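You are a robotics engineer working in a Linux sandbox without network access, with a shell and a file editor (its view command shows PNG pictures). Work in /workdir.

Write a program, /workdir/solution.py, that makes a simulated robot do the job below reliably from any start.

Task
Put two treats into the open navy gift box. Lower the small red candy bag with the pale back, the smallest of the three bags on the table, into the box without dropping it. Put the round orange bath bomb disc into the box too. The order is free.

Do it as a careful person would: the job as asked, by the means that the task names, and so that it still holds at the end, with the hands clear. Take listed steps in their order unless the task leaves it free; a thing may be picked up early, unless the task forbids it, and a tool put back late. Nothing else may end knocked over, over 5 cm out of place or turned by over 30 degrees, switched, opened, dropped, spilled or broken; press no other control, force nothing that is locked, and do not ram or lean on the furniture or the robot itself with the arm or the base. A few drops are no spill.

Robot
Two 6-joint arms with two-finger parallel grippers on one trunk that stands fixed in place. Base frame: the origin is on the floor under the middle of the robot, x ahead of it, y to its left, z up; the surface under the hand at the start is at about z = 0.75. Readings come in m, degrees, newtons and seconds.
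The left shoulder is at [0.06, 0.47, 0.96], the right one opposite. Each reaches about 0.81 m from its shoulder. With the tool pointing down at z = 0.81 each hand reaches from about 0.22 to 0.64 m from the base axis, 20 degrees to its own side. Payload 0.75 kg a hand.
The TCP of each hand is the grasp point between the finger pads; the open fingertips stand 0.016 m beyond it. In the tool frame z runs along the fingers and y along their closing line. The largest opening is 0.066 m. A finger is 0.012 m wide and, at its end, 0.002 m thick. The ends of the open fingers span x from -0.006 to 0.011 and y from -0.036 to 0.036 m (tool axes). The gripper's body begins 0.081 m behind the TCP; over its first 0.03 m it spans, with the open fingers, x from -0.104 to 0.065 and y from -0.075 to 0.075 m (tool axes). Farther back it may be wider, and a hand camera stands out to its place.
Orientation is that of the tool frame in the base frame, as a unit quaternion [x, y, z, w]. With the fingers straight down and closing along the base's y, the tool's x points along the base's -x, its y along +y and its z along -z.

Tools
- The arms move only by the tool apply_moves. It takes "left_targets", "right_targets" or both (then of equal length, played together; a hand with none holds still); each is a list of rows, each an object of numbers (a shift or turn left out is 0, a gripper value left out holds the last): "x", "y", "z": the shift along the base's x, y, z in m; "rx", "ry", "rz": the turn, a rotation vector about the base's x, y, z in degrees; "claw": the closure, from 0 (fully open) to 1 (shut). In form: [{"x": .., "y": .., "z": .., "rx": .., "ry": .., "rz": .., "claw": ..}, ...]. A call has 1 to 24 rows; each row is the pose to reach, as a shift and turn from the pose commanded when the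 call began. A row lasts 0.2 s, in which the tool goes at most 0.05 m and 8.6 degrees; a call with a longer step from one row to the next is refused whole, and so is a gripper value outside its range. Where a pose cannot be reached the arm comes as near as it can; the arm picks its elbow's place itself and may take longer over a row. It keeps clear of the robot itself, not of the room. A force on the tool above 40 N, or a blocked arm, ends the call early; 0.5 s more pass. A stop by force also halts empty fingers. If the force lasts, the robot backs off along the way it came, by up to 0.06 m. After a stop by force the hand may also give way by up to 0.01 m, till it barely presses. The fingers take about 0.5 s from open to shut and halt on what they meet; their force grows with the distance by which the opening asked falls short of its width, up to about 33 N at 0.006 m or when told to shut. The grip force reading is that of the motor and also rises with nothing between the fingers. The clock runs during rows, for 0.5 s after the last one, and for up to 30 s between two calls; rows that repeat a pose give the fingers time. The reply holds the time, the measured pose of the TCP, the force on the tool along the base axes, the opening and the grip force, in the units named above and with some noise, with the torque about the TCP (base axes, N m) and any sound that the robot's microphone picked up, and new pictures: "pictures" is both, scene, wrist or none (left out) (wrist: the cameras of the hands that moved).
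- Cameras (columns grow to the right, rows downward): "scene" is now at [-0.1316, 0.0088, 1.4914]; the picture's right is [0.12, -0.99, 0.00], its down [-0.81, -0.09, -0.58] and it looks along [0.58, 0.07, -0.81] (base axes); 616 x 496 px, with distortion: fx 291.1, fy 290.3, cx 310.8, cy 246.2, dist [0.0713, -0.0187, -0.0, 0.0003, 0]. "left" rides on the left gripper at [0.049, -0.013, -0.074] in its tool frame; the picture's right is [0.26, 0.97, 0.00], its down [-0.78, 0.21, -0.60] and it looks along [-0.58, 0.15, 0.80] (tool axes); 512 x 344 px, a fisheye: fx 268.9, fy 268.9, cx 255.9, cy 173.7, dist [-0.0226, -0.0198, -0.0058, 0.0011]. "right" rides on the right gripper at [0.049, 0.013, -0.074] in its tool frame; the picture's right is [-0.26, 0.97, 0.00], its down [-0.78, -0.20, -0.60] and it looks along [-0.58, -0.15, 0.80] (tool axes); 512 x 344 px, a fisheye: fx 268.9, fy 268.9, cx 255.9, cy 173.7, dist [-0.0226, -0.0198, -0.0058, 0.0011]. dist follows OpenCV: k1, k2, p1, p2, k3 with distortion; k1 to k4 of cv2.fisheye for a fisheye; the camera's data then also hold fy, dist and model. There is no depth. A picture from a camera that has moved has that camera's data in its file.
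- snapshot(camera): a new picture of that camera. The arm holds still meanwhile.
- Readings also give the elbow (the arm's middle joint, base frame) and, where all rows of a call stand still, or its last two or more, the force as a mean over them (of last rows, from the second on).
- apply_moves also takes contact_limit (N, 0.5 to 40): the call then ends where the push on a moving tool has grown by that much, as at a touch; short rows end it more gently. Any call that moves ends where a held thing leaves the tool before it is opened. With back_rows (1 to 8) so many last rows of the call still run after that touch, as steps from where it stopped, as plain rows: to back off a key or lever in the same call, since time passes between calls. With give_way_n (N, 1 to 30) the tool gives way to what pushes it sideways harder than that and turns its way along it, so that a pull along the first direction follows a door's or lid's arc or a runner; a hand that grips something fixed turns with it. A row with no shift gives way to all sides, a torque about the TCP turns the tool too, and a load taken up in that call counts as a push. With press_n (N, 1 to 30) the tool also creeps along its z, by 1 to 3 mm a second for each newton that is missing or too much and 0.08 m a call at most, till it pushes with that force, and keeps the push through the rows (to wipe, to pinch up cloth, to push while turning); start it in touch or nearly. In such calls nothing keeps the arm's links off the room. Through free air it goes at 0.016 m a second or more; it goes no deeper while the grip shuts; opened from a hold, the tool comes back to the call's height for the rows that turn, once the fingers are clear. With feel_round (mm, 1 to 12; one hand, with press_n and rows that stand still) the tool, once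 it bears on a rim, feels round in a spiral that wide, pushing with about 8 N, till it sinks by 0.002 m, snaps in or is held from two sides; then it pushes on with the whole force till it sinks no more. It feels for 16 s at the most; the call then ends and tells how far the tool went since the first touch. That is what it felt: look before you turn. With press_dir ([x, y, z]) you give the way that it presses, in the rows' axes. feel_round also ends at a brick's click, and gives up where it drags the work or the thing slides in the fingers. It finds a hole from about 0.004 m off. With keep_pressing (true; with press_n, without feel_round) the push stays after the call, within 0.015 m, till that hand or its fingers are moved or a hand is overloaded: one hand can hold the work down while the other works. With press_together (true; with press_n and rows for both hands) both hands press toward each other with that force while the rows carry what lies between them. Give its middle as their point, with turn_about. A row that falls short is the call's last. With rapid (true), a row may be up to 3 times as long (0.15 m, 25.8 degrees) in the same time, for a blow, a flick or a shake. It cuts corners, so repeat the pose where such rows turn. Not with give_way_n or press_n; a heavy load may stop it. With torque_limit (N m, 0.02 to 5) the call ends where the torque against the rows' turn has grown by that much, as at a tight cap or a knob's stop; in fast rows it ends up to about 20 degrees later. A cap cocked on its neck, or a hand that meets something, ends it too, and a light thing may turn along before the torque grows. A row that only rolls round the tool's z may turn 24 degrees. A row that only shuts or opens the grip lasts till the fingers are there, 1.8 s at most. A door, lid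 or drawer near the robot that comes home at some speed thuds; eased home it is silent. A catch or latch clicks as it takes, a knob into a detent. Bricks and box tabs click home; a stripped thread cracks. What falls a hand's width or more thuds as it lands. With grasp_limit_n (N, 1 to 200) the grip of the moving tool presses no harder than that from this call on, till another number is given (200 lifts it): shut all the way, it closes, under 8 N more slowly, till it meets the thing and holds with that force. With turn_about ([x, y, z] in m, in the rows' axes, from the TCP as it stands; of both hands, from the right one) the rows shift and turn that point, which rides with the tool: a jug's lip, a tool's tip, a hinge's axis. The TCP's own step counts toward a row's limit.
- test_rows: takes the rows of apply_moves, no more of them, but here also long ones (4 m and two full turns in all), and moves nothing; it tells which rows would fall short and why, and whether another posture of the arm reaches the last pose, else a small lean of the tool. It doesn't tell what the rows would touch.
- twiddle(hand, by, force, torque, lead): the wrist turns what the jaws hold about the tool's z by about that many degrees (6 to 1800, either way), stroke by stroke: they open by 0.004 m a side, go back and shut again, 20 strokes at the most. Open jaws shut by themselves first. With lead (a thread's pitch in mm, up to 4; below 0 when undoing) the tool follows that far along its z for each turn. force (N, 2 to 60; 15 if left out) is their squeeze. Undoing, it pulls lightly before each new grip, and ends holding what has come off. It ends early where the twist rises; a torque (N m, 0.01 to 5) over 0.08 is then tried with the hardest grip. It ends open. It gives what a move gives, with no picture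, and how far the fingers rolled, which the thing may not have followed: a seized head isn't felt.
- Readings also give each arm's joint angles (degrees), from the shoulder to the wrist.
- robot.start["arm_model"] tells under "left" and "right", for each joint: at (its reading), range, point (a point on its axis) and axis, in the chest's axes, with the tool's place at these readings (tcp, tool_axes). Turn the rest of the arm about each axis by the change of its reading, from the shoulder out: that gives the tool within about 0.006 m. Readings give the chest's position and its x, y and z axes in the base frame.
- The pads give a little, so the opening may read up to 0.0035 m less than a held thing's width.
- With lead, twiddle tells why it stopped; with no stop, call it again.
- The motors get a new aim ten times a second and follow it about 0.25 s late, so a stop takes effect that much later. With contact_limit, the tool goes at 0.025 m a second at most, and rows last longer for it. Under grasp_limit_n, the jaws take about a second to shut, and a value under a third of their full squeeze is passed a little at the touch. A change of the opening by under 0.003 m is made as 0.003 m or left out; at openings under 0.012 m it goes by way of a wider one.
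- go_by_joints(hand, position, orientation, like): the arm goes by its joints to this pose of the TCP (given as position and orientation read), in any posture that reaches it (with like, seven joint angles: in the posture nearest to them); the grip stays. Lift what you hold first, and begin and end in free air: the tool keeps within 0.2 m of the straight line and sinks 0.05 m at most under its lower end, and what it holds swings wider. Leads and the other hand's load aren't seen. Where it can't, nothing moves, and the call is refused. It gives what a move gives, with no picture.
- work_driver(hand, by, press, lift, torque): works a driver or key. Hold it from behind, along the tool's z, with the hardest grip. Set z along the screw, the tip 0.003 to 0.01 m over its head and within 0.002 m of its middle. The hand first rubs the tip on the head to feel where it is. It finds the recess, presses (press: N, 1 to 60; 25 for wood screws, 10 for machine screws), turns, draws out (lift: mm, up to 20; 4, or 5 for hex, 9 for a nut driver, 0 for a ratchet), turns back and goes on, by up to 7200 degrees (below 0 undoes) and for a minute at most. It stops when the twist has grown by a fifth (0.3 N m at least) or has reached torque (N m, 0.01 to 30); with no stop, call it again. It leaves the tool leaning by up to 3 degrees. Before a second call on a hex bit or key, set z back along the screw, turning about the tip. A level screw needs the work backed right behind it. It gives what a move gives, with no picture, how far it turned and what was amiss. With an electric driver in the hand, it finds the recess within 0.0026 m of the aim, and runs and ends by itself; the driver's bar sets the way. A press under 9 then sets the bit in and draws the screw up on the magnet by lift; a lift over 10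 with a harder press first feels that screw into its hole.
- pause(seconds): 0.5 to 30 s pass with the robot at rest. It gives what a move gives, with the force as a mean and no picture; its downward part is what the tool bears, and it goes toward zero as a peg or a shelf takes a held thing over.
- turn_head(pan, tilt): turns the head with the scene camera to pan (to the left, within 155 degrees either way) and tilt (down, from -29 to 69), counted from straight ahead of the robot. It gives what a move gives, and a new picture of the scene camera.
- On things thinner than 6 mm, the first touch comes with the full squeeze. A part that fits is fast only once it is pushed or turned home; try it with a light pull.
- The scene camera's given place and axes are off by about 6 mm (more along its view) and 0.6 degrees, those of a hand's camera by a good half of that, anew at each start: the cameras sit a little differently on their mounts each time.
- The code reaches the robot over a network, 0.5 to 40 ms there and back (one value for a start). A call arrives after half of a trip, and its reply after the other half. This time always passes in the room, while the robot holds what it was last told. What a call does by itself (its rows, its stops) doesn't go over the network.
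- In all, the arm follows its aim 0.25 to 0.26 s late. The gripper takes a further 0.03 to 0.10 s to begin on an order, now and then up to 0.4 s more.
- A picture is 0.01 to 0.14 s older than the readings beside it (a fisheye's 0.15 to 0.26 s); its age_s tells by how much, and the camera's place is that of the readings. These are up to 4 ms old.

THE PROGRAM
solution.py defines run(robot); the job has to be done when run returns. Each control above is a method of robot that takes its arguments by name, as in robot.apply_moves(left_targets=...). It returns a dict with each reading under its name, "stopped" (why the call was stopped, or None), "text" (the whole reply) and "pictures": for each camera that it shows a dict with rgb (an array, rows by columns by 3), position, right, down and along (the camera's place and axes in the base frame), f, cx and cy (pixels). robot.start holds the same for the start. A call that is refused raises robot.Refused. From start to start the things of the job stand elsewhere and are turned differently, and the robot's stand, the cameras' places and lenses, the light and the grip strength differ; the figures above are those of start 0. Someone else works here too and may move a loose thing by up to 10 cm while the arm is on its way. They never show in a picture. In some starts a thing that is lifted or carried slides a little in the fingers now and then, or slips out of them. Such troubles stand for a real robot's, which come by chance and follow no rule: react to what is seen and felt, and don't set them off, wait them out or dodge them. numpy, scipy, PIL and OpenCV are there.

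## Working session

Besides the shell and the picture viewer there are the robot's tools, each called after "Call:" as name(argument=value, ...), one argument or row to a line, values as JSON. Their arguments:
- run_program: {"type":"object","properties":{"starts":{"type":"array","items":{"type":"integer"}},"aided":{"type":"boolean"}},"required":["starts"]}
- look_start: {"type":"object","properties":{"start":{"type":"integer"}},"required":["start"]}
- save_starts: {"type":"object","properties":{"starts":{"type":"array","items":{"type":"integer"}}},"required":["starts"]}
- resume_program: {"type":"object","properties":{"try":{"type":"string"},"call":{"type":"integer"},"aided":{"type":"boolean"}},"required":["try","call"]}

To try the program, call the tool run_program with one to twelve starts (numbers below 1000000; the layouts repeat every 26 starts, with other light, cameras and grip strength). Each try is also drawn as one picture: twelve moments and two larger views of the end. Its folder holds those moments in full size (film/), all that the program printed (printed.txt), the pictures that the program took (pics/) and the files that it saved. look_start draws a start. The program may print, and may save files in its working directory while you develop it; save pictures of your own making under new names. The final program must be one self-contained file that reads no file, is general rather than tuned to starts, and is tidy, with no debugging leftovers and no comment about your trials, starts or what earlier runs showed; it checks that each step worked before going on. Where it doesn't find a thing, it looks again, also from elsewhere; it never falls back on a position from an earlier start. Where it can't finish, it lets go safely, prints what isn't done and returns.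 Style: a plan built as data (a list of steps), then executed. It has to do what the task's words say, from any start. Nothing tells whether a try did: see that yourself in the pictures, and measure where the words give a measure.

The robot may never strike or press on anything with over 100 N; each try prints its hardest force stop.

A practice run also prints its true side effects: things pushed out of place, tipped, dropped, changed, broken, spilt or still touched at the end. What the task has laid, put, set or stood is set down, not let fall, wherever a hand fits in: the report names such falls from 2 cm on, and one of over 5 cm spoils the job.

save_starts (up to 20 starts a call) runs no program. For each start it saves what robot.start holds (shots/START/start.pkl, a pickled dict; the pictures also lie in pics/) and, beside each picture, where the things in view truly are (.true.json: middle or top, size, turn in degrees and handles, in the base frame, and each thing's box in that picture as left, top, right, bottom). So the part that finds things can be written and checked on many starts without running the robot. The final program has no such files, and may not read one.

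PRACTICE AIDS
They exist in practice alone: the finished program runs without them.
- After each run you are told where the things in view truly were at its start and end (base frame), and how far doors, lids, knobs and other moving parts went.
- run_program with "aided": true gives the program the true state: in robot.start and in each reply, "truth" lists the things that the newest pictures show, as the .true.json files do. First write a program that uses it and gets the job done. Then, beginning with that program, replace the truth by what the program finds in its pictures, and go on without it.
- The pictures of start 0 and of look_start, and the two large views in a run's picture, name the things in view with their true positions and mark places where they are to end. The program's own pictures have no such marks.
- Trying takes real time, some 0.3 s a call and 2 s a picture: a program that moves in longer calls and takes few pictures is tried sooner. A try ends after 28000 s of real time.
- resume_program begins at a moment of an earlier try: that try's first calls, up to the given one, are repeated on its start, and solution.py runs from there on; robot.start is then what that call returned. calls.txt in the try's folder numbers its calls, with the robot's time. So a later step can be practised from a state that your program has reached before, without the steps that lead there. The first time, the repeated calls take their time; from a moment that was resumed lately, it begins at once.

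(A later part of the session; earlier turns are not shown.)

Call:
run_program(
  starts=[85,81,88,91,94,104],
  aided=true,
)

```text
start 85: the program ran to its end; ended at 238 s after 117 calls; force stops 0; side effects: bath bomb on the floor; picture: runs/021_start85/film.png
truly, at the start (base frame, m): candy bag middle [0.495, 0.263, 0.835], turned -136.0 degrees; navy gift box middle [0.494, -0.061, 0.816], turned 102.0 degrees; bath bomb disc middle [0.381, -0.207, 0.773], turned -108.0 degrees; candy jar lid middle [0.55, 0.65, 0.862], turned 90.0 degrees; treat tub middle [0.375, 0.605, 0.785], turned 90.0 degrees; kitchen scale middle [0.415, 0.775, 0.759], turned 90.0 degrees; candy jar middle [0.55, 0.65, 0.807], turned 90.0 degrees; kitchen scale tare button middle [0.501, 0.83, 0.769], slid to -0.0 (shut 0.0, open 0.002); pouch of crispy chocolates middle [0.55, 0.465, 0.845], turned 78.0 degrees; wrapped peanut butter cup middle [0.635, 0.785, 0.762], turned 170.0 degrees; wrapped peanut butter cup middle [0.647, 0.75, 0.762], turned -150.0 degrees; tumbler lid middle [0.715, 0.565, 0.92], turned 100.0 degrees; black bath bomb box middle [0.602, -0.047, 0.804], turned 101.0 degrees; candy bowl middle [0.67, 0.775, 0.781], turned 90.0 degrees
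truly, at the end (base frame, m): candy bag middle [0.464, -0.068, 0.839], turned 101.0 degrees; navy gift box middle [0.494, -0.061, 0.816], turned 102.0 degrees; bath bomb disc middle [-0.026, -0.56, 0.008], turned 44.0 degrees; boo stamp middle [0.335, -0.56, 0.786], turned 100.0 degrees; ink pad lid middle [0.312, -0.46, 0.753], turned to 180.0 degrees (shut 0.0, open 180.0); treat tub middle [0.375, 0.605, 0.785], turned 90.0 degrees; ink pad middle [0.384, -0.46, 0.757], turned 90.0 degrees; pumpkin lamp middle [0.375, -0.7, 0.824], turned 90.0 degrees; pouch of crispy chocolates middle [0.55, 0.465, 0.845], turned 78.0 degrees; candy jar lid middle [0.55, 0.65, 0.862], turned 90.0 degrees; wooden gift tag middle [0.445, -0.565, 0.752], turned 84.0 degrees; candy corn plush toy middle [0.695, -0.539, 0.843]; candy jar middle [0.55, 0.65, 0.807], turned 90.0 degrees
truly, parts that move: kitchen scale tare button slides from 0 (shut) to 2 (open) mm: -0 at the start, -0 to -0 on the way, -0 at the end; ink pad lid turns from 0 (shut) to 180 (open) degrees: 180 at the start, 180 to 180 on the way, 180 at the end; bath bomb box flap turns from 0 (shut) to 150 (open) degrees: 0 at the start, 0 to 0 on the way, 0 at the end
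Setback: the bath bomb disc slipped out of the fingers
NOT DONE: the bath bomb disc is not in the box.
The candy bag is in the box.

start 81: the program ran to its end; ended at 179 s after 111 calls; force stops 0; side effects: none; picture: runs/021_start81/film.png
truly, at the start (base frame, m): candy bag middle [0.315, 0.177, 0.835], turned -130.0 degrees; navy gift box middle [0.464, 0.026, 0.816], turned 102.0 degrees; bath bomb disc middle [0.484, -0.218, 0.773], turned -98.0 degrees; bath bomb box flap middle [0.577, 0.147, 0.803], turned to 0.0 degrees (shut 0.0, open 150.0); black bath bomb box middle [0.602, 0.023, 0.804], turned 101.0 degrees
truly, at the end (base frame, m): candy bag middle [0.497, 0.036, 0.839], turned -72.0 degrees; navy gift box middle [0.464, 0.027, 0.816], turned 102.0 degrees; bath bomb disc middle [0.451, 0.001, 0.777], turned 104.0 degrees; treat tub middle [0.375, 0.555, 0.785], turned 90.0 degrees; boo stamp middle [0.335, -0.61, 0.786], turned 100.0 degrees; ink pad lid middle [0.312, -0.51, 0.753], turned to 180.0 degrees (shut 0.0, open 180.0); ink pad middle [0.384, -0.51, 0.757], turned 90.0 degrees; candy jar lid middle [0.55, 0.6, 0.862], turned 90.0 degrees; pouch of crispy chocolates middle [0.55, 0.415, 0.845], turned 78.0 degrees; pumpkin lamp middle [0.375, -0.75, 0.824], turned 90.0 degrees; wooden gift tag middle [0.445, -0.615, 0.752], turned 84.0 degrees; candy jar middle [0.55, 0.6, 0.807], turned 90.0 degrees; kitchen scale middle [0.415, 0.725, 0.759], turned 90.0 degrees; candy corn plush toy middle [0.695, -0.589, 0.843]
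truly, parts that move: bath bomb box flap turns from 0 (shut) to 150 (open) degrees: 0 at the start, 0 to 0 on the way, 0 at the end; ink pad lid turns from 0 (shut) to 180 (open) degrees: 180 at the start, 180 to 180 on the way, 180 at the end
Setback: the bath bomb disc slipped out of the fingers
The bath bomb disc is in the box.
The candy bag is in the box.

start 88: the program ran to its end; ended at 244 s after 135 calls; force stops 1, the hardest at 40 N; side effects: none; picture: runs/021_start88/film.png
truly, at the start (base frame, m): candy bag middle [0.421, 0.318, 0.835], turned 145.0 degrees; navy gift box middle [0.606, 0.034, 0.816], turned 102.0 degrees; bath bomb disc middle [0.43, -0.218, 0.773], turned -132.0 degrees
truly, at the end (base frame, m): candy bag middle [0.652, 0.043, 0.839], turned 102.0 degrees; navy gift box middle [0.604, 0.034, 0.816], turned 101.0 degrees; boo stamp middle [0.385, -0.51, 0.786], turned 100.0 degrees; pumpkin lamp middle [0.425, -0.65, 0.824], turned 90.0 degrees; ink pad lid middle [0.362, -0.41, 0.753], turned to 180.0 degrees (shut 0.0, open 180.0); treat tub middle [0.425, 0.655, 0.785], turned 90.0 degrees; ink pad middle [0.434, -0.41, 0.757], turned 90.0 degrees; pouch of crispy chocolates middle [0.6, 0.515, 0.845], turned 78.0 degrees; wooden gift tag middle [0.495, -0.515, 0.752], turned 84.0 degrees; candy jar lid middle [0.6, 0.7, 0.862], turned 90.0 degrees
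truly, parts that move: ink pad lid turns from 0 (shut) to 180 (open) degrees: 180 at the start, 180 to 180 on the way, 180 at the end; bath bomb box flap turns from 0 (shut) to 150 (open) degrees: 0 at the start, 0 to 0 on the way, 0 at the end; pumpkin lamp button slides from 0 (shut) to 2 (open) mm: -0 at the start, -0 to -0 on the way, -0 at the end
Setback: the bath bomb disc slipped out of the fingers
The bath bomb disc is in the box.
The candy bag is in the box.

start 91: the program ran to its end; ended at 184 s after 113 calls; force stops 0; side effects: none; picture: runs/021_start91/film.png
truly, at the start (base frame, m): candy bag middle [0.359, 0.38, 0.835], turned -19.0 degrees; navy gift box middle [0.43, 0.034, 0.816], turned 102.0 degrees; bath bomb disc middle [0.419, -0.117, 0.773], turned -104.0 degrees; bath bomb box flap middle [0.513, 0.172, 0.803], turned to 0.0 degrees (shut 0.0, open 150.0); black bath bomb box middle [0.538, 0.048, 0.804], turned 101.0 degrees
truly, at the end (base frame, m): candy bag middle [0.393, 0.029, 0.839], turned 101.0 degrees; navy gift box middle [0.431, 0.034, 0.816], turned 103.0 degrees; boo stamp middle [0.335, -0.51, 0.786], turned 100.0 degrees; pumpkin lamp middle [0.375, -0.65, 0.824], turned 90.0 degrees; ink pad lid middle [0.312, -0.41, 0.753], turned to 180.0 degrees (shut 0.0, open 180.0); treat tub middle [0.375, 0.655, 0.785], turned 90.0 degrees; ink pad middle [0.384, -0.41, 0.757], turned 90.0 degrees; pouch of crispy chocolates middle [0.55, 0.515, 0.845], turned 78.0 degrees; wooden gift tag middle [0.445, -0.515, 0.752], turned 84.0 degrees; candy jar lid middle [0.55, 0.7, 0.862], turned 90.0 degrees; candy corn plush toy middle [0.695, -0.49, 0.843]
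truly, parts that move: bath bomb box flap turns from 0 (shut) to 150 (open) degrees: 0 at the start, 0 to 0 on the way, 0 at the end; ink pad lid turns from 0 (shut) to 180 (open) degrees: 180 at the start, 180 to 180 on the way, 180 at the end
Setback: the bath bomb disc slipped out of the fingers
The bath bomb disc is in the box.
The candy bag is in the box.

start 94: the program ran to its end; ended at 244 s after 116 calls; force stops 0; side effects: bath bomb on the floor; picture: runs/021_start94/film.png
truly, at the start (base frame, m): candy bag middle [0.441, 0.275, 0.835], turned 169.0 degrees; navy gift box middle [0.575, 0.034, 0.816], turned 102.0 degrees; bath bomb disc middle [0.558, -0.139, 0.773], turned -38.0 degrees; bath bomb box flap middle [0.658, 0.172, 0.803], turned to 0.0 degrees (shut 0.0, open 150.0)
truly, at the end (base frame, m): candy bag middle [0.553, 0.032, 0.839], turned 101.0 degrees; navy gift box middle [0.575, 0.034, 0.816], turned 102.0 degrees; bath bomb disc middle [0.006, 0.456, 0.008], turned -61.0 degrees; boo stamp middle [0.385, -0.51, 0.786], turned 100.0 degrees; pumpkin lamp middle [0.425, -0.65, 0.824], turned 90.0 degrees; ink pad lid middle [0.362, -0.41, 0.753], turned to 180.0 degrees (shut 0.0, open 180.0); treat tub middle [0.425, 0.655, 0.785], turned 90.0 degrees; ink pad middle [0.434, -0.41, 0.757], turned 90.0 degrees; wooden gift tag middle [0.495, -0.515, 0.752], turned 84.0 degrees; pouch of crispy chocolates middle [0.6, 0.515, 0.845], turned 78.0 degrees; candy jar lid middle [0.6, 0.7, 0.862], turned 90.0 degrees
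truly, parts that move: bath bomb box flap turns from 0 (shut) to 150 (open) degrees: 0 at the start, 0 to 0 on the way, 0 at the end; ink pad lid turns from 0 (shut) to 180 (open) degrees: 180 at the start, 180 to 180 on the way, 180 at the end
Setback: the bath bomb disc slipped out of the fingers
NOT DONE: the bath bomb disc is not in the box.
The candy bag is in the box.

start 104: the program ran to its end; ended at 234 s after 131 calls; force stops 0; side effects: none; picture: runs/021_start104/film.png
truly, at the start (base frame, m): candy bag middle [0.384, 0.299, 0.835], turned 25.0 degrees; navy gift box middle [0.494, 0.051, 0.816], turned 102.0 degrees; bath bomb disc middle [0.368, -0.259, 0.773], turned -93.0 degrees; bath bomb box flap middle [0.577, 0.189, 0.803], turned to 0.0 degrees (shut 0.0, open 150.0); black bath bomb box middle [0.602, 0.065, 0.804], turned 101.0 degrees; pouch of crispy chocolates middle [0.55, 0.465, 0.845], turned 78.0 degrees
truly, at the end (base frame, m): candy bag middle [0.472, 0.04, 0.839], turned 104.0 degrees; navy gift box middle [0.493, 0.052, 0.816], turned 102.0 degrees; boo stamp middle [0.335, -0.56, 0.786], turned 100.0 degrees; treat tub middle [0.375, 0.605, 0.785], turned 90.0 degrees; ink pad lid middle [0.312, -0.46, 0.753], turned to 180.0 degrees (shut 0.0, open 180.0); ink pad middle [0.384, -0.46, 0.757], turned 90.0 degrees; pumpkin lamp middle [0.375, -0.7, 0.824], turned 90.0 degrees; pouch of crispy chocolates middle [0.544, 0.466, 0.843]; candy jar lid middle [0.55, 0.65, 0.862], turned 90.0 degrees; wooden gift tag middle [0.445, -0.565, 0.752], turned 84.0 degrees; candy corn plush toy middle [0.665, -0.56, 0.862], turned 87.0 degrees; candy jar middle [0.55, 0.65, 0.807], turned 90.0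 degrees
truly, parts that move: bath bomb box flap turns from 0 (shut) to 150 (open) degrees: 0 at the start, 0 to 0 on the way, 0 at the end; ink pad lid turns from 0 (shut) to 180 (open) degrees: 180 at the start, 180 to 180 on the way, 180 at the end
Setback: the bath bomb disc slipped out of the fingers
The bath bomb disc is in the box.
The candy bag is in the box.
```

```bash
cd /workdir && cat dev/build.sh && wc -l dev/src/* && grep -n "slope" -r dev/src dev/*.py | head -20
```

```text
#!/bin/bash
cd /workdir/dev/src; cat a_base.py b_vision.py c_plan.py d_arms.py e_job.py > /workdir/solution.py
[ "$1" = spy -o "$1" = drop ] && cat z_spy.py >> /workdir/solution.py
[ "$1" = drop ] && cat z_drop.py >> /workdir/solution.py && echo "MODES=$2" >> /workdir/solution.py
cd /workdir && python3 -c "import solution" && wc -l solution.py
  261 dev/src/a_base.py
  310 dev/src/b_vision.py
  288 dev/src/c_plan.py
  147 dev/src/d_arms.py
  395 dev/src/e_job.py
   18 dev/src/z_drop.py
   62 dev/src/z_spy.py
 1481 total
dev/src/b_vision.py:147:            slopes = -np.stack(np.gradient(self.maps[key])[::-1], -1) * self.shown[..., None]
dev/src/b_vision.py:148:            self.edges[key, widths] = np.mean([2.5 * np.hypot(w, 0.8) * blur(slopes, w) for w in widths], 0, "f4")
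dev/src/z_spy.py:24:    return f"at {I(1000*c)} err {I(1000*(c-t['centre']))} yaw {I((heading(pose)-t['yaw']+90)%180-90)} tilt {I(slope(pose))}/{t['tilt']}"
dev/src/a_base.py:80:def slope(pose):
dev/t_held.py:35:                tool=tool_of(r,h); lean=np.degrees(np.arctan2(*(inverse(true_thing(T,sh))@tool)[[0,2],2]*[-1,-1])); g=min((grip_pose(sh,l) for l in(lean,-lean)),key=lambda g:slope(tool@inverse(g)))
dev/t_held.py:47:            print(lab,'bag rel err',e.round(),'tilt',round(slope(f.leaning)),T['candy bag']['tilt'],'yaw',round((heading(f.leaning)-T['candy bag']['yaw']+90)%180-90),f'{f.contrast:.2f}')
dev/t_look.py:25:        im=draw(v,c['p'],[(Thing(BAG,c['true']),(0,255,0)),(Thing(BAG,f.leaning),(255,0,255))],.9,210)[30:-30]; cv2.putText(im,d[-2:]+f" {c['n']} lean {c['lean']} s{slope(f.leaning):.0f}",(2,14),0,.5,(0,255,255),1); ims.append(im)
dev/t_x.py:6:    im=draw(v,c['p'],[(Thing(BAG,c['true']),(0,255,0)),(Thing(BAG,f.leaning),(255,0,255))],.9,210); cv2.putText(im,f" {c['n']} lean {c['lean']} s{slope(f.leaning):.0f}",(2,14),0,.5,(0,255,255),1); ims.append(im)
```

```bash
cd /workdir && cat dev/src/a_base.py dev/src/b_vision.py
```

```text
"""Put the bath bomb disc and the small red candy bag into the open navy gift box.

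Poses are 4 x 4 matrices in the base frame, lengths are in m and angles in degrees.
Most functions take whole batches of poses, so that a search can try many at once.
"""
import copy
from collections import Counter
from dataclasses import dataclass
from itertools import chain

import cv2
import numpy as np
from scipy.spatial.transform import Rotation

TABLE = 0.75
BOX_HALF = np.array([0.0865, 0.0785])
BOX_HEIGHT = 0.131
BOX_WALL = 0.004


class Trouble(Exception):
    """A step did not work out."""


# ---------------------------------------------------------------- geometry

def shift(x=0.0, y=0.0, z=0.0):
    step = np.stack(np.broadcast_arrays(x, y, z), -1)
    pose = np.tile(np.eye(4), step.shape[:-1] + (1, 1))
    pose[..., :3, 3] = step
    return pose


def turn(x=0.0, y=0.0, z=0.0):
    """The turn by a rotation vector."""
    vector = np.stack(np.broadcast_arrays(x, y, z), -1)
    pose = np.tile(np.eye(4), vector.shape[:-1] + (1, 1))
    matrices = Rotation.from_rotvec(vector.reshape(-1, 3), degrees=True).as_matrix()
    pose[..., :3, :3] = matrices.reshape(vector.shape + (3,))
    return pose


def place(pose):
    return pose[..., :3, 3]


def moved(pose, step):
    return shift(*np.moveaxis(np.asarray(step, float), -1, 0)) @ pose


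def carry(pose, points):
    """Points given in the pose's own frame, in the frame around it."""
    return points @ np.swapaxes(pose[..., :3, :3], -1, -2) + pose[..., None, :3, 3]


def inverse(pose):
    return np.linalg.inv(pose)


def distance(start, end):
    return np.linalg.norm(place(end) - place(start), axis=-1)


def turn_between(start, end):
    return Rotation.from_matrix(end[:3, :3] @ start[:3, :3].T).as_rotvec(degrees=True)


def between(start, end, share):
    """The poses that lie these shares of the straight way from start to end."""
    share = np.asarray(share, float)[..., None]
    poses = turn(*np.moveaxis(share * turn_between(start, end), -1, 0)) @ start
    poses[..., :3, 3] = place(start) + share * (place(end) - place(start))
    return poses


def heading(pose):
    return np.degrees(np.arctan2(pose[..., 1, 0], pose[..., 0, 0]))


def slope(pose):
    """How far the pose's z axis leans from the vertical, up or down."""
    return np.degrees(np.arccos(np.clip(np.abs(pose[..., 2, 2]), 0, 1)))


def excess(value):
    return np.maximum(value, 0)


def search(cost, low, high, seeds=1500, size=40, rounds=40, start=None):
    """Differential evolution; cost takes one array for each unknown. Gives the best and its cost."""
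    rng = np.random.default_rng(0)
    low, high = np.array(low, float), np.array(high, float)
    crowd = rng.uniform(low, high, (seeds, len(low)))
    if start is not None:
        crowd = np.vstack([np.clip(start, low, high), crowd])
    costs = np.concatenate([cost(*part.T) for part in np.array_split(crowd, 1 + len(crowd) // 200)])
    for _ in range(rounds):
        order = np.argsort(costs)[:size]
        crowd, costs = crowd[order], costs[order]
        leader, one, other = (crowd[rng.integers(n, size=size)] for n in (size // 5, size, size))
        trial = crowd + rng.uniform(0.3, 0.9, (size, 1)) * (leader - crowd + one - other)
        trial = np.clip(np.where(rng.random(trial.shape) < 0.9, trial, crowd), low, high)
        trial_costs = cost(*trial.T)
        better = trial_costs < costs
        crowd[better], costs[better] = trial[better], trial_costs[better]
    return crowd[costs.argmin()], costs.min()


# ---------------------------------------------------------------- the things

def corners(half_x, half_y, *heights):
    return np.array([[i * half_x, j * half_y, z] for z in heights
                     for i, j in ((-1, -1), (1, -1), (1, 1), (-1, 1))])


def skin(rings, step=0.011):
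    """Points along the edges of a body given by four-cornered rings."""
    def line(a, b):
        return np.linspace(a, b, 1 + int(np.ceil(np.linalg.norm(b - a) / step)), endpoint=False)
    rings = np.array(rings, float).reshape(-1, 4, 3)
    edges = [(a, b) for ring in rings for a, b in zip(ring, np.roll(ring, 1, 0))]
    edges += zip(rings[:-1].reshape(-1, 3), rings[1:].reshape(-1, 3))
    points = np.vstack([line(a, b) for a, b in edges])
    return points[np.sort(np.unique(np.round(points / (0.6 * step)), axis=0, return_index=True)[1])]


def wheel(count):
    """The two rims of the disc, whose axis is y."""
    angles = np.linspace(0, 2 * np.pi, count, endpoint=False)
    return np.array([[0.025 * np.sin(a), y, 0.025 * np.cos(a)] for a in angles for y in (-0.008, 0.008)])


@dataclass(frozen=True, eq=False)
class Shape:
    """A thing as it rests on the table. The origin is where it is gripped, y is the closing line."""
    name: str
    outline: np.ndarray         # corners of the hull that a camera sees
    body: np.ndarray            # points that must keep clear of other things
    height: float               # of the origin over what the thing rests on
    thickness: float = 0.0      # between the fingers
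    depth: float = 0.0          # of the origin beyond the TCP when it is held
    most_lean: float = 0.0      # of the tool about the closing line
    most_tilt: float = 0.0      # of the thing as it is let go in the box
    sway: float = 0.0           # how loosely its place in the fingers is known


BOX = Shape("gift box", corners(*BOX_HALF, 0, BOX_HEIGHT), skin(corners(*BOX_HALF, 0, BOX_HEIGHT)), 0.0)
MOUTH = Shape("mouth of the box", corners(*BOX_HALF - BOX_WALL, BOX_HEIGHT), BOX.body, 0.0)
DISC = Shape("bath bomb disc", 0.98 * np.maximum(wheel(20), [-1, -1, -0.023]), wheel(12), 0.0225,
             thickness=0.016, depth=0.025, most_lean=45, most_tilt=50)
FLAT_DISC = Shape("bath bomb disc", 0.95 * wheel(20)[:, [0, 2, 1]], wheel(12)[:, [0, 2, 1]], 0.008,
                  thickness=0.05, depth=0.012, most_lean=40, most_tilt=70)
BAG = Shape("candy bag",
            np.vstack([corners(0.061, 0.002, 0.032), corners(0.058, 0.002, -0.137), corners(0.04, 0.018, -0.1, -0.03)]),
            skin(np.vstack([corners(0.065, 0.02, -0.135, -0.05), corners(0.065, 0.004, 0.035)]), 0.016), 0.135,
            thickness=0.012, depth=0.010, most_lean=65, most_tilt=6, sway=0.006)


@dataclass
class Thing:
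    shape: Shape
    pose: np.ndarray

    def hull(self):
        return carry(self.pose, self.shape.outline)


def resting(shape, x, y, yaw):
    return shift(x, y, TABLE + shape.height) @ turn(z=yaw)


# ---------------------------------------------------------------- the arms

SIDE = {"left": 1, "right": -1}
UPPER_ARM, FOREARM, WRIST_TO_TCP = 0.3059, 0.3, 0.1997
CRANK = 11.31
EASY_REACH, LONGEST_REACH = 0.572, 0.594
JOINT_LOW = np.array([-120, -85, 15, -150, 18, -160])
JOINT_HIGH = np.array([120, 65, 160, 150, 118, 160])
WIDEST = 0.066
DOWN = turn(y=180)


def shoulder(hand):
    return np.array([0.06, 0.47 * SIDE[hand], 0.96])


def wrist(hand, tool):
    """From the shoulder to the wrist's centre."""
    return place(tool) - WRIST_TO_TCP * tool[..., :3, 2] - shoulder(hand)


def bearing(hand, point):
    away = point - shoulder(hand)
    return np.degrees(np.arctan2(away[..., 1], away[..., 0]))


def tool_at(hand, angles):
    swing, lift, bend, roll, pitch, spin = np.moveaxis(angles, -1, 0)
    return (shift(*shoulder(hand)) @ turn(z=swing) @ turn(y=lift + CRANK - 90) @ shift(UPPER_ARM)
            @ turn(y=bend - CRANK) @ shift(FOREARM) @ turn(x=roll) @ turn(y=pitch) @ turn(x=spin)
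            @ shift(WRIST_TO_TCP) @ turn(y=90))


def joints_at(hand, tool):
    arm = wrist(hand, tool)
    reach = np.linalg.norm(arm, axis=-1)
    bend = np.arccos(np.clip((reach ** 2 - UPPER_ARM ** 2 - FOREARM ** 2) / (2 * UPPER_ARM * FOREARM), -1, 1))
    rise = np.arcsin(arm[..., 2] / reach) + np.arctan2(FOREARM * np.sin(bend), UPPER_ARM + FOREARM * np.cos(bend))
    swing, rise, bend = np.degrees([np.arctan2(arm[..., 1], arm[..., 0]), rise, bend])
    m = turn(y=rise - bend) @ turn(z=-swing) @ tool @ turn(y=-90)
    roll, pitch, spin = np.degrees([np.arctan2(m[..., 1, 0], -m[..., 2, 0]), np.arccos(np.clip(m[..., 0, 0], -1, 1)),
                                    np.arctan2(m[..., 0, 1], m[..., 0, 2])])
    return np.stack([swing, 90 - CRANK - rise, bend + CRANK, roll, pitch, spin], -1)


def within_reach(hand, tool, reach=LONGEST_REACH):
    """The pose, drawn level towards the shoulder as far as the arm's length asks."""
    arm = wrist(hand, tool)
    level = np.linalg.norm(arm[..., :2], axis=-1)
    too_far = excess(1 - np.sqrt(excess(reach ** 2 - arm[..., 2] ** 2)) / level)
    return moved(tool, -too_far[..., None] * arm * [1, 1, 0])


def finger_rings(side, opening):
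    """Sections of one finger from its tip back to the rail, in the tool frame."""
    sections = [(0.016, -0.004, 0.009, 0.0, 0.002), (-0.033, -0.017, 0.022, 0.003, 0.021),
                (-0.055, -0.024, 0.031, 0.004, 0.025), (-0.08, -0.018, 0.025, 0.005, 0.026)]
    return np.array([[[x, side * (opening / 2 + y), z] for x, y in ((a, c), (b, c), (b, d), (a, d))]
                     for z, a, b, c, d in sections])


def gripper_parts(hand, opening):
    """Fingers, rail, camera housings, motor and wrist, each as rings in the tool frame."""
    def across(section, *ys):
        return [[[x, y, z] for x, z in section] for y in ys]

    def rail(y, a, b):
        return [[a, y, -0.081], [b, y, -0.081], [b, y, -0.105], [a, y, -0.105]]
    return [finger_rings(-1, opening), finger_rings(1, opening),
            [rail(-0.075, -0.016, 0.024), rail(0, -0.034, 0.041), rail(0.075, -0.016, 0.024)],
            across([(-0.102, -0.097), (-0.06, -0.114), (-0.07, -0.14), (-0.112, -0.122)], -0.022, 0.022),
            across([(-0.06, -0.114), (-0.03, -0.1), (-0.03, -0.12), (-0.06, -0.125)], -0.015, 0.015),
            across([(0.03, -0.082), (0.056, -0.069), (0.066, -0.081), (0.056, -0.092)],
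                   -0.004 * SIDE[hand], -0.024 * SIDE[hand]),
            corners(0.03, 0.025, -0.11, -0.22)]


def gripper_points(hand, opening):
    return np.vstack([skin(part) for part in gripper_parts(hand, opening)])


def widened(rings, margin):
    rings = np.array(rings, float).reshape(-1, 4, 3)
    return rings + margin * np.sign(rings - rings.mean(1, keepdims=True))


def limb(start, end, half):
    """A bar between two joints, as two rings."""
    axes = np.linalg.svd((end - start)[None])[2]
    return np.array([corners(half, half, 0)[:, :2] @ axes[1:] + point for point in (start, end)])


# ---------------------------------------------------------------- seeing

COMPASS = np.array([[np.cos(a), np.sin(a)] for a in np.linspace(0, 2 * np.pi, 48, endpoint=False)]).T
BAG_SEAM = np.linspace([-0.05, 0, 0.028], [0.05, 0, 0.028], 12)
GRID = 0.008
GRID_X, GRID_Y = np.arange(0.16, 0.85, GRID), np.arange(-0.7, 0.7, GRID)
CELLS = np.stack(np.meshgrid(GRID_X, GRID_Y, [TABLE], indexing="ij"), -1)[:, :, 0]


def ramp(value, zero, one):
    return np.clip((value - zero) / (one - zero), 0, 1)


def blur(image, sigma):
    return cv2.GaussianBlur(image, (0, 0), sigma)


def sample(image, pixels):
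    pixels = pixels.astype("f4")
    return cv2.remap(image, pixels[..., 0], pixels[..., 1], cv2.INTER_LINEAR)


def fill(image, pixels, value):
    cv2.fillConvexPoly(image, cv2.convexHull(np.round(np.clip(pixels, -9999, 9999)).astype("i4")), value)


def cell_of(points):
    return tuple(np.clip(np.round((points[..., axis] - lines[0]) / GRID).astype(int), 0, len(lines) - 1)
                 for axis, lines in enumerate((GRID_X, GRID_Y)))


def camera_axes(picture):
    return np.array([picture["right"], picture["down"], picture["along"]], float).T


def lens(picture, rays):
    """Where rays, given in the base frame's axes, meet the picture."""
    x, y, z = np.moveaxis(rays @ camera_axes(picture), -1, 0)
    k, off_axis = picture["dist"], np.hypot(x, y) + 1e-9
    if picture["model"] == "fisheye":
        angle = np.arctan2(off_axis, z)
        radius = angle * np.polyval([k[3], k[2], k[1], k[0], 1], angle ** 2)
    else:
        radius = np.minimum(off_axis / np.maximum(z, 1e-3), 1.7)
        radius = radius * np.polyval([k[4], k[1], k[0], 1], radius ** 2)
    return np.stack([picture["cx"] + picture["f"] * radius * x / off_axis,
                     picture["cy"] + picture["fy"] * radius * y / off_axis], -1)


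def colour_maps(rgb):
    """How much each pixel looks like the yellow table, and like each of the things, from 0 to 1.

    Colours count by how they differ from what the table shows at the same brightness in this picture."""
    red, green, blue = np.moveaxis(blur(rgb.astype("f4"), 0.6), -1, 0)
    yellow = (blue < 0.35 * green + 1.5 * excess(green - 190)) & (green > 50)
    yellow &= (0.68 * red < green) & (green < 1.15 * red)
    bands = [yellow & (np.abs(green - middle) < 6) for middle in range(54, 256, 10)]
    tones = [[np.median(channel[band]) for channel in (red, green, blue)] for band in bands if band.sum() > 150]
    tones = np.array(tones or [[180, 150, 15]])
    reds, greens, blues = np.vstack([[0, 0, 0], tones, tones[-1] + (256 - tones[-1, 1]) * np.array([1.2, 1, 1])]).T
    level = float(np.median(green[yellow])) if yellow.sum() > 1500 else 150.0
    warmth = (red - np.minimum(np.interp(green, greens, reds), 255)) / (red + 0.08 * level)
    pallor = (blue - np.interp(green, greens, blues)) / (green + 0.1 * level)
    warm = ramp(warmth, 0.05, 0.22) * ramp(red, 0.2 * level, 0.35 * level)
    dark = ramp(green, 0.6 * level, 0.3 * level) * (1 - warm) * ramp(green - blue, 0.3 * level, 0.12 * level)
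    table = ramp(pallor, 0.3, 0.08) * ramp(np.abs(warmth), 0.22, 0.06) * (1 - dark)
    solid = excess(1 - table - dark)
    orange = warm * ramp(warmth, 0.72, 0.6) * ramp((green - blue) / (red + 1), 0.05, 0.12)
    bright = solid * ramp(red, 0.4 * level, 0.75 * level)
    return {"table": table, "dark": dark, "solid": solid, "warm": warm, "orange": orange,
            MOUTH.name: ramp(np.log((red + green + blue) / level + 0.06), 0.2, -1.8),
            BOX.name: ramp(green - blue, 0.75 * level, 0.1 * level) * (1 - bright),
            DISC.name: np.maximum(orange, 0.7 * solid * (1 - warm) * ramp(green, 0.6 * level, 0.9 * level)),
            BAG.name: np.maximum(warm, 0.7 * solid + 0.3 * dark)}


class View:
    """A picture, straightened as if by a plain camera, with the robot masked out."""

    def __init__(self, picture, robot_parts, tool=None):
        self.eye, self.axes, self.tool = np.array(picture["position"], float), camera_axes(picture), tool
        self.focal, self.size = picture["f"], picture["rgb"].shape[1::-1]
        shown = np.ones(picture["rgb"].shape[:2], "u1")
        if picture["model"] == "fisheye":
            self.focal, self.size = 190, (540, 400)
            shown = cv2.circle(0 * shown, (round(picture["cx"]), round(picture["cy"])), 250, 1, -1)
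        self.centre = (np.array(self.size) - 1) / 2
        across, below = np.meshgrid(*(np.arange(n) - c for n, c in zip(self.size, self.centre)))
        source = lens(picture, np.stack([across, below, np.full_like(across, self.focal)], -1) @ self.axes.T)
        for rings in robot_parts:
            for near, far in zip(rings, rings[1:]):
                steps = np.linspace(near, far, 6)
                for piece in zip(steps, steps[1:]):
                    fill(shown, lens(picture, np.vstack(piece) - self.eye), 0)
        self.shown = cv2.erode(sample(shown, source), np.ones((5, 5), "u1"), borderValue=0).astype("f4")
        self.maps = {key: sample(image.astype("f4"), source) for key, image in colour_maps(picture["rgb"]).items()}
        self.edges = {}

    def project(self, points):
        rays = (points - self.eye) @ self.axes
        return self.centre + self.focal * rays[..., :2] / np.maximum(rays[..., 2:], 1e-3)

    def without(self, *bodies):
        """The same view with these bodies, each given by its corners, masked out too."""
        hidden = np.zeros_like(self.shown)
        for points in bodies:
            fill(hidden, self.project(points), 1)
        return self.masked(1 - cv2.dilate(hidden, np.ones((5, 5), "u1")))

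    def within(self, points):
        """The same view with all masked out but what shows between these corners."""
        window = np.zeros_like(self.shown)
        fill(window, self.project(points), 1)
        return self.masked(window)

    def masked(self, mask):
        view = copy.copy(self)
        view.shown, view.edges = self.shown * mask, {}
        return view

    def table_top(self):
        """The cells that show bare table, and those that lie within the table's edges."""
        bare = (sample(blur(self.maps["table"], 1), self.project(CELLS)) > 0.5).astype("u1")
        bare = cv2.morphologyEx(bare, cv2.MORPH_OPEN, np.ones((3, 3), "u1"))
        within = np.zeros_like(bare)
        if bare.any():
            fill(within, cv2.findNonZero(bare), 1)
        return bare, within

    def outline(self, shape, poses, count=72):
        """Evenly spread pixels on the outline at each pose, and the outward normals there."""
        pixels = self.project(carry(poses, shape.outline))
        ring = np.take_along_axis(pixels, (pixels @ COMPASS).argmax(1)[..., None], 1)
        side = np.roll(ring, -1, 1) - ring
        length = np.linalg.norm(side, axis=-1, keepdims=True)
        ends = np.cumsum(length, 1)
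        way = (np.arange(count)[:, None] + 0.5) / count * ends[:, -1:]
        index = (way > np.swapaxes(ends, 1, 2)).sum(-1, keepdims=True)
        ring, side, length, ends = (np.take_along_axis(a, index, 1) for a in (ring, side, length, ends))
        along = side / np.maximum(length, 1e-9)
        return ring + along * (way - ends + length), along[..., ::-1] * [1, -1]

    def edge_strength(self, key, pixels, normals, widths):
        if (key, widths) not in self.edges:
            slopes = -np.stack(np.gradient(self.maps[key])[::-1], -1) * self.shown[..., None]
            self.edges[key, widths] = np.mean([2.5 * np.hypot(w, 0.8) * blur(slopes, w) for w in widths], 0, "f4")
        return (sample(self.edges[key, widths], pixels) * normals).sum(-1)

    def contrast(self, shape, poses, widths):
        """How well the outline lies on edges of the thing's colour, seen with these amounts of blur."""
        if shape is not BOX:
            return self.edge_strength(shape.name, *self.outline(shape, poses), widths).mean(-1)
        # The far side is left out, as dark things may stand behind it. What is dark looks a pixel too small.
        away = np.diff(self.project(place(poses).mean(0) + [[0, 0, BOX_HEIGHT], [0.01, 0, BOX_HEIGHT]]), axis=0)[0]
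        total = 0
        for part, inset in ((BOX, 1.0), (MOUTH, 0.9)):
            pixels, normals = self.outline(part, poses)
            strength = self.edge_strength(part.name, pixels - inset * normals, normals, widths)
            total += (strength * ramp(normals @ away / np.linalg.norm(away), 0.8, 0.6)).mean(-1)
        return total

    def cover(self, key, shape, poses, shares=(0.2, 0.5, 0.8)):
        """The mean of a colour map on the outline, scaled about its middle by these shares."""
        pixels, _ = self.outline(shape, poses, 32)
        middle = pixels.mean(1, keepdims=True)
        pixels = np.concatenate([middle + share * (pixels - middle) for share in shares], 1)
        shown = sample(self.shown, pixels)
        return (sample(self.maps[key], pixels) * shown).sum(1) / (shown.sum(1) + 3)


def merit(view, shape, poses):
    """How much the picture looks like the shape at these poses; about 1 for a clear sight."""
    def cover(key, *shares):
        return view.cover(key, shape, poses, shares)

    contrast = view.contrast(shape, poses, (0.8, 2.0))
    if shape is BOX:
        return 1.5 * contrast - excess(0.7 - cover("dark", 0.6, 0.85)) - 3 * cover("table", 0.88)
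    if shape is BAG:
        seam = sample(view.maps["warm"], view.project(carry(poses, BAG_SEAM))).mean(-1)
        signs = seam + cover("warm", 0.93) + cover("solid", 0.2, 0.5, 0.8) + cover("table", 1.2, 1.4)
        return contrast + 0.4 * (signs - 2)
    clutter = cover("solid", 1.6, 2.1, 2.6) + cover("warm", 1.6, 2.1)
    return contrast + 0.5 * np.sqrt(cover("orange", 0.2, 0.5, 0.8)) - clutter


def fit_resting(view, shape, spot, reach, yaws=(30, 90, 150)):
    """The best fit of the shape resting near the spot, as (merit, thing)."""
    room = np.array([reach, reach, 40])
    fits = [search(lambda *pose: -merit(view, shape, resting(shape, *pose)), [*spot[:2], yaw] - room,
                   [*spot[:2], yaw] + room, seeds=int(max(300, 3e5 * reach ** 2)), size=20, rounds=30,
                   start=[*spot[:2], yaw]) for yaw in yaws]
    best, cost = min(fits, key=lambda fit: fit[1])
    return -cost, Thing(shape, resting(shape, *best))


def candidates(view, shape, count=4):
    """Places on the table where the shape may rest, as (merit, thing). Those far from the robot count less."""
    size = float(np.ptp(shape.outline, axis=0).max())
    middles = view.project(CELLS + [0, 0, shape.height + shape.outline[:, 2].mean()])
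    likely = (view.table_top()[1] > 0) & (sample(blur(view.maps[shape.name] * view.shown, 1.5), middles) > 0.2)
    likely &= np.hypot(CELLS[..., 0] - 0.06, np.abs(CELLS[..., 1]) - 0.47) < 0.76
    stride = 1 if size < 0.1 else 2
    cells, found = CELLS[::stride, ::stride][likely[::stride, ::stride]], []
    if not len(cells):
        return found
    remote = 1.5 * excess(np.hypot(*cells.T[:2]) - 0.7)
    promise = np.max([merit(view, shape, resting(shape, *cells.T[:2], yaw))
                      for yaw in np.arange(0, 180, 45 / stride ** 2)], 0) - remote
    while len(found) < count and promise.max() > -1:
        best = promise.argmax()
        fit, thing = fit_resting(view, shape, cells[best], 0.012 + 0.12 * size)
        if shape.name == DISC.name:
            fit -= 0.8 * view.cover("dark", shape, thing.pose[None], (1.6, 2.1, 2.6))[0]
        found.append((fit - remote[best], thing))
        promise[np.linalg.norm(cells - cells[best], axis=-1) < 0.4 * size] = -1
    return found


@dataclass
class Fit:
    pose: np.ndarray            # for a thing that stands upright, its lean being the hand's error
    leaning: np.ndarray         # as it shows in the picture
    contrast: float             # along the part of the outline that is in view


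def adjust(view, thing, pivot, spread, widths=((6.0, 12.0), (1.5, 4.0))):
    """The pose nearby that fits the picture best.

    The spread tells how far off it may be: along the thing's x, y and z, in yaw,
    and in lean about x and y at the pivot."""
    spread = np.array(spread, float)
    hinge = moved(thing.pose, pivot - place(thing.pose))

    def upright(x, y, z, yaw):
        return thing.pose @ shift(x, y, z) @ turn(z=yaw)

    def leaning(*change):
        return hinge @ turn(*change[4:]) @ inverse(hinge) @ upright(*change[:4])

    def cost(*change):
        return 0.01 * ((np.array(change).T / spread) ** 2).sum(-1) - view.contrast(thing.shape, leaning(*change), blurs)

    best, room = np.zeros(6), 3 * spread
    for blurs in widths:
        best, _ = search(cost, best - room, best + room, seeds=1200, rounds=50, start=best)
        room = room / 2
    poses = leaning(*best)[None]
    in_view = sample(view.shown, view.outline(thing.shape, poses)[0]).mean()
    return Fit(upright(*best[:4]), poses[0], view.contrast(thing.shape, poses, blurs)[0] / max(in_view, 0.5))


def looks_right(view, shape, fit, whole):
    """Whether a hand's picture bears out a treat. From close by, only the red top of the bag is in view."""
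    if shape is not BAG:
        return fit.contrast > 0.38
    if whole:
        return fit.contrast > 0.3
    return fit.contrast > 0.12 and view.cover("warm", shape, fit.leaning[None], [0.5, 0.9])[0] > 0.15


class Scene:
    """What stands on the table: the box, the treats, and how high anything else may be.

    It also knows the poses in which a hand has tried to grip."""

    def __init__(self, view, box, treats, tried=()):
        self.box, self.treats, self.tried = box, treats, tried
        bare, within = view.table_top()
        self.clearing = GRID * cv2.distanceTransform(np.pad(bare[1:-1, 1:-1], 1), cv2.DIST_L2, 5)
        rest = view.without(*(treat.hull() for treat in treats.values()))
        taken = cv2.morphologyEx((1 - rest.maps["table"]) * rest.shown, cv2.MORPH_OPEN, np.ones((3, 3), "u1"))
        layers = [sample(taken, view.project(CELLS + [0, 0, z])) > 0.6 for z in np.arange(0.005, 0.2, 0.01)]
        self.columns = (0.01 * np.cumprod(layers, 0).sum(0) * within).astype("f4")
        self.map_heights()

    def map_heights(self):
        """Two maps of what stands beside the box: as it meets the table, and with room for rims that jut out."""
        beside = (np.abs(carry(inverse(self.box.pose), CELLS)[..., :2]) > BOX_HALF + 0.025).any(-1)
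        self.columns *= beside
        self.heights = [cv2.dilate(self.columns, cv2.getStructuringElement(cv2.MORPH_ELLIPSE, (size, size))) * beside
                        for size in (3, 11)]

    def holds(self, thing):
        return bool((np.abs(place(inverse(self.box.pose) @ thing.pose)[:2]) < BOX_HALF).all())

    def move_box(self, pose):
        """Puts the box, with what is in it, at a new pose."""
        for treat in self.treats.values():
            if self.holds(treat):
                treat.pose = pose @ inverse(self.box.pose) @ treat.pose
        self.box.pose = pose
        self.map_heights()

    def others(self, treat):
        return [other for other in self.treats.values() if other is not treat]

    def room(self, points):
        """How far each point is from the end of the bare table."""
        return self.clearing[cell_of(points)]

    def crowding(self, poses, points, but, upward=2):
        """The cost of carrying these points through each candidate's poses."""
        rough = carry(poses, points[::3])
        cells, level = cell_of(rough), rough[..., 2] - TABLE
        close, near = (np.clip((heights[cells] - level).max((1, 2)), 0, 0.05) for heights in self.heights)
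        return 700 * close + 300 * near + sum(crowding(gaps(thing, poses, points, upward))
                                              for thing in [self.box] + self.others(but))
```

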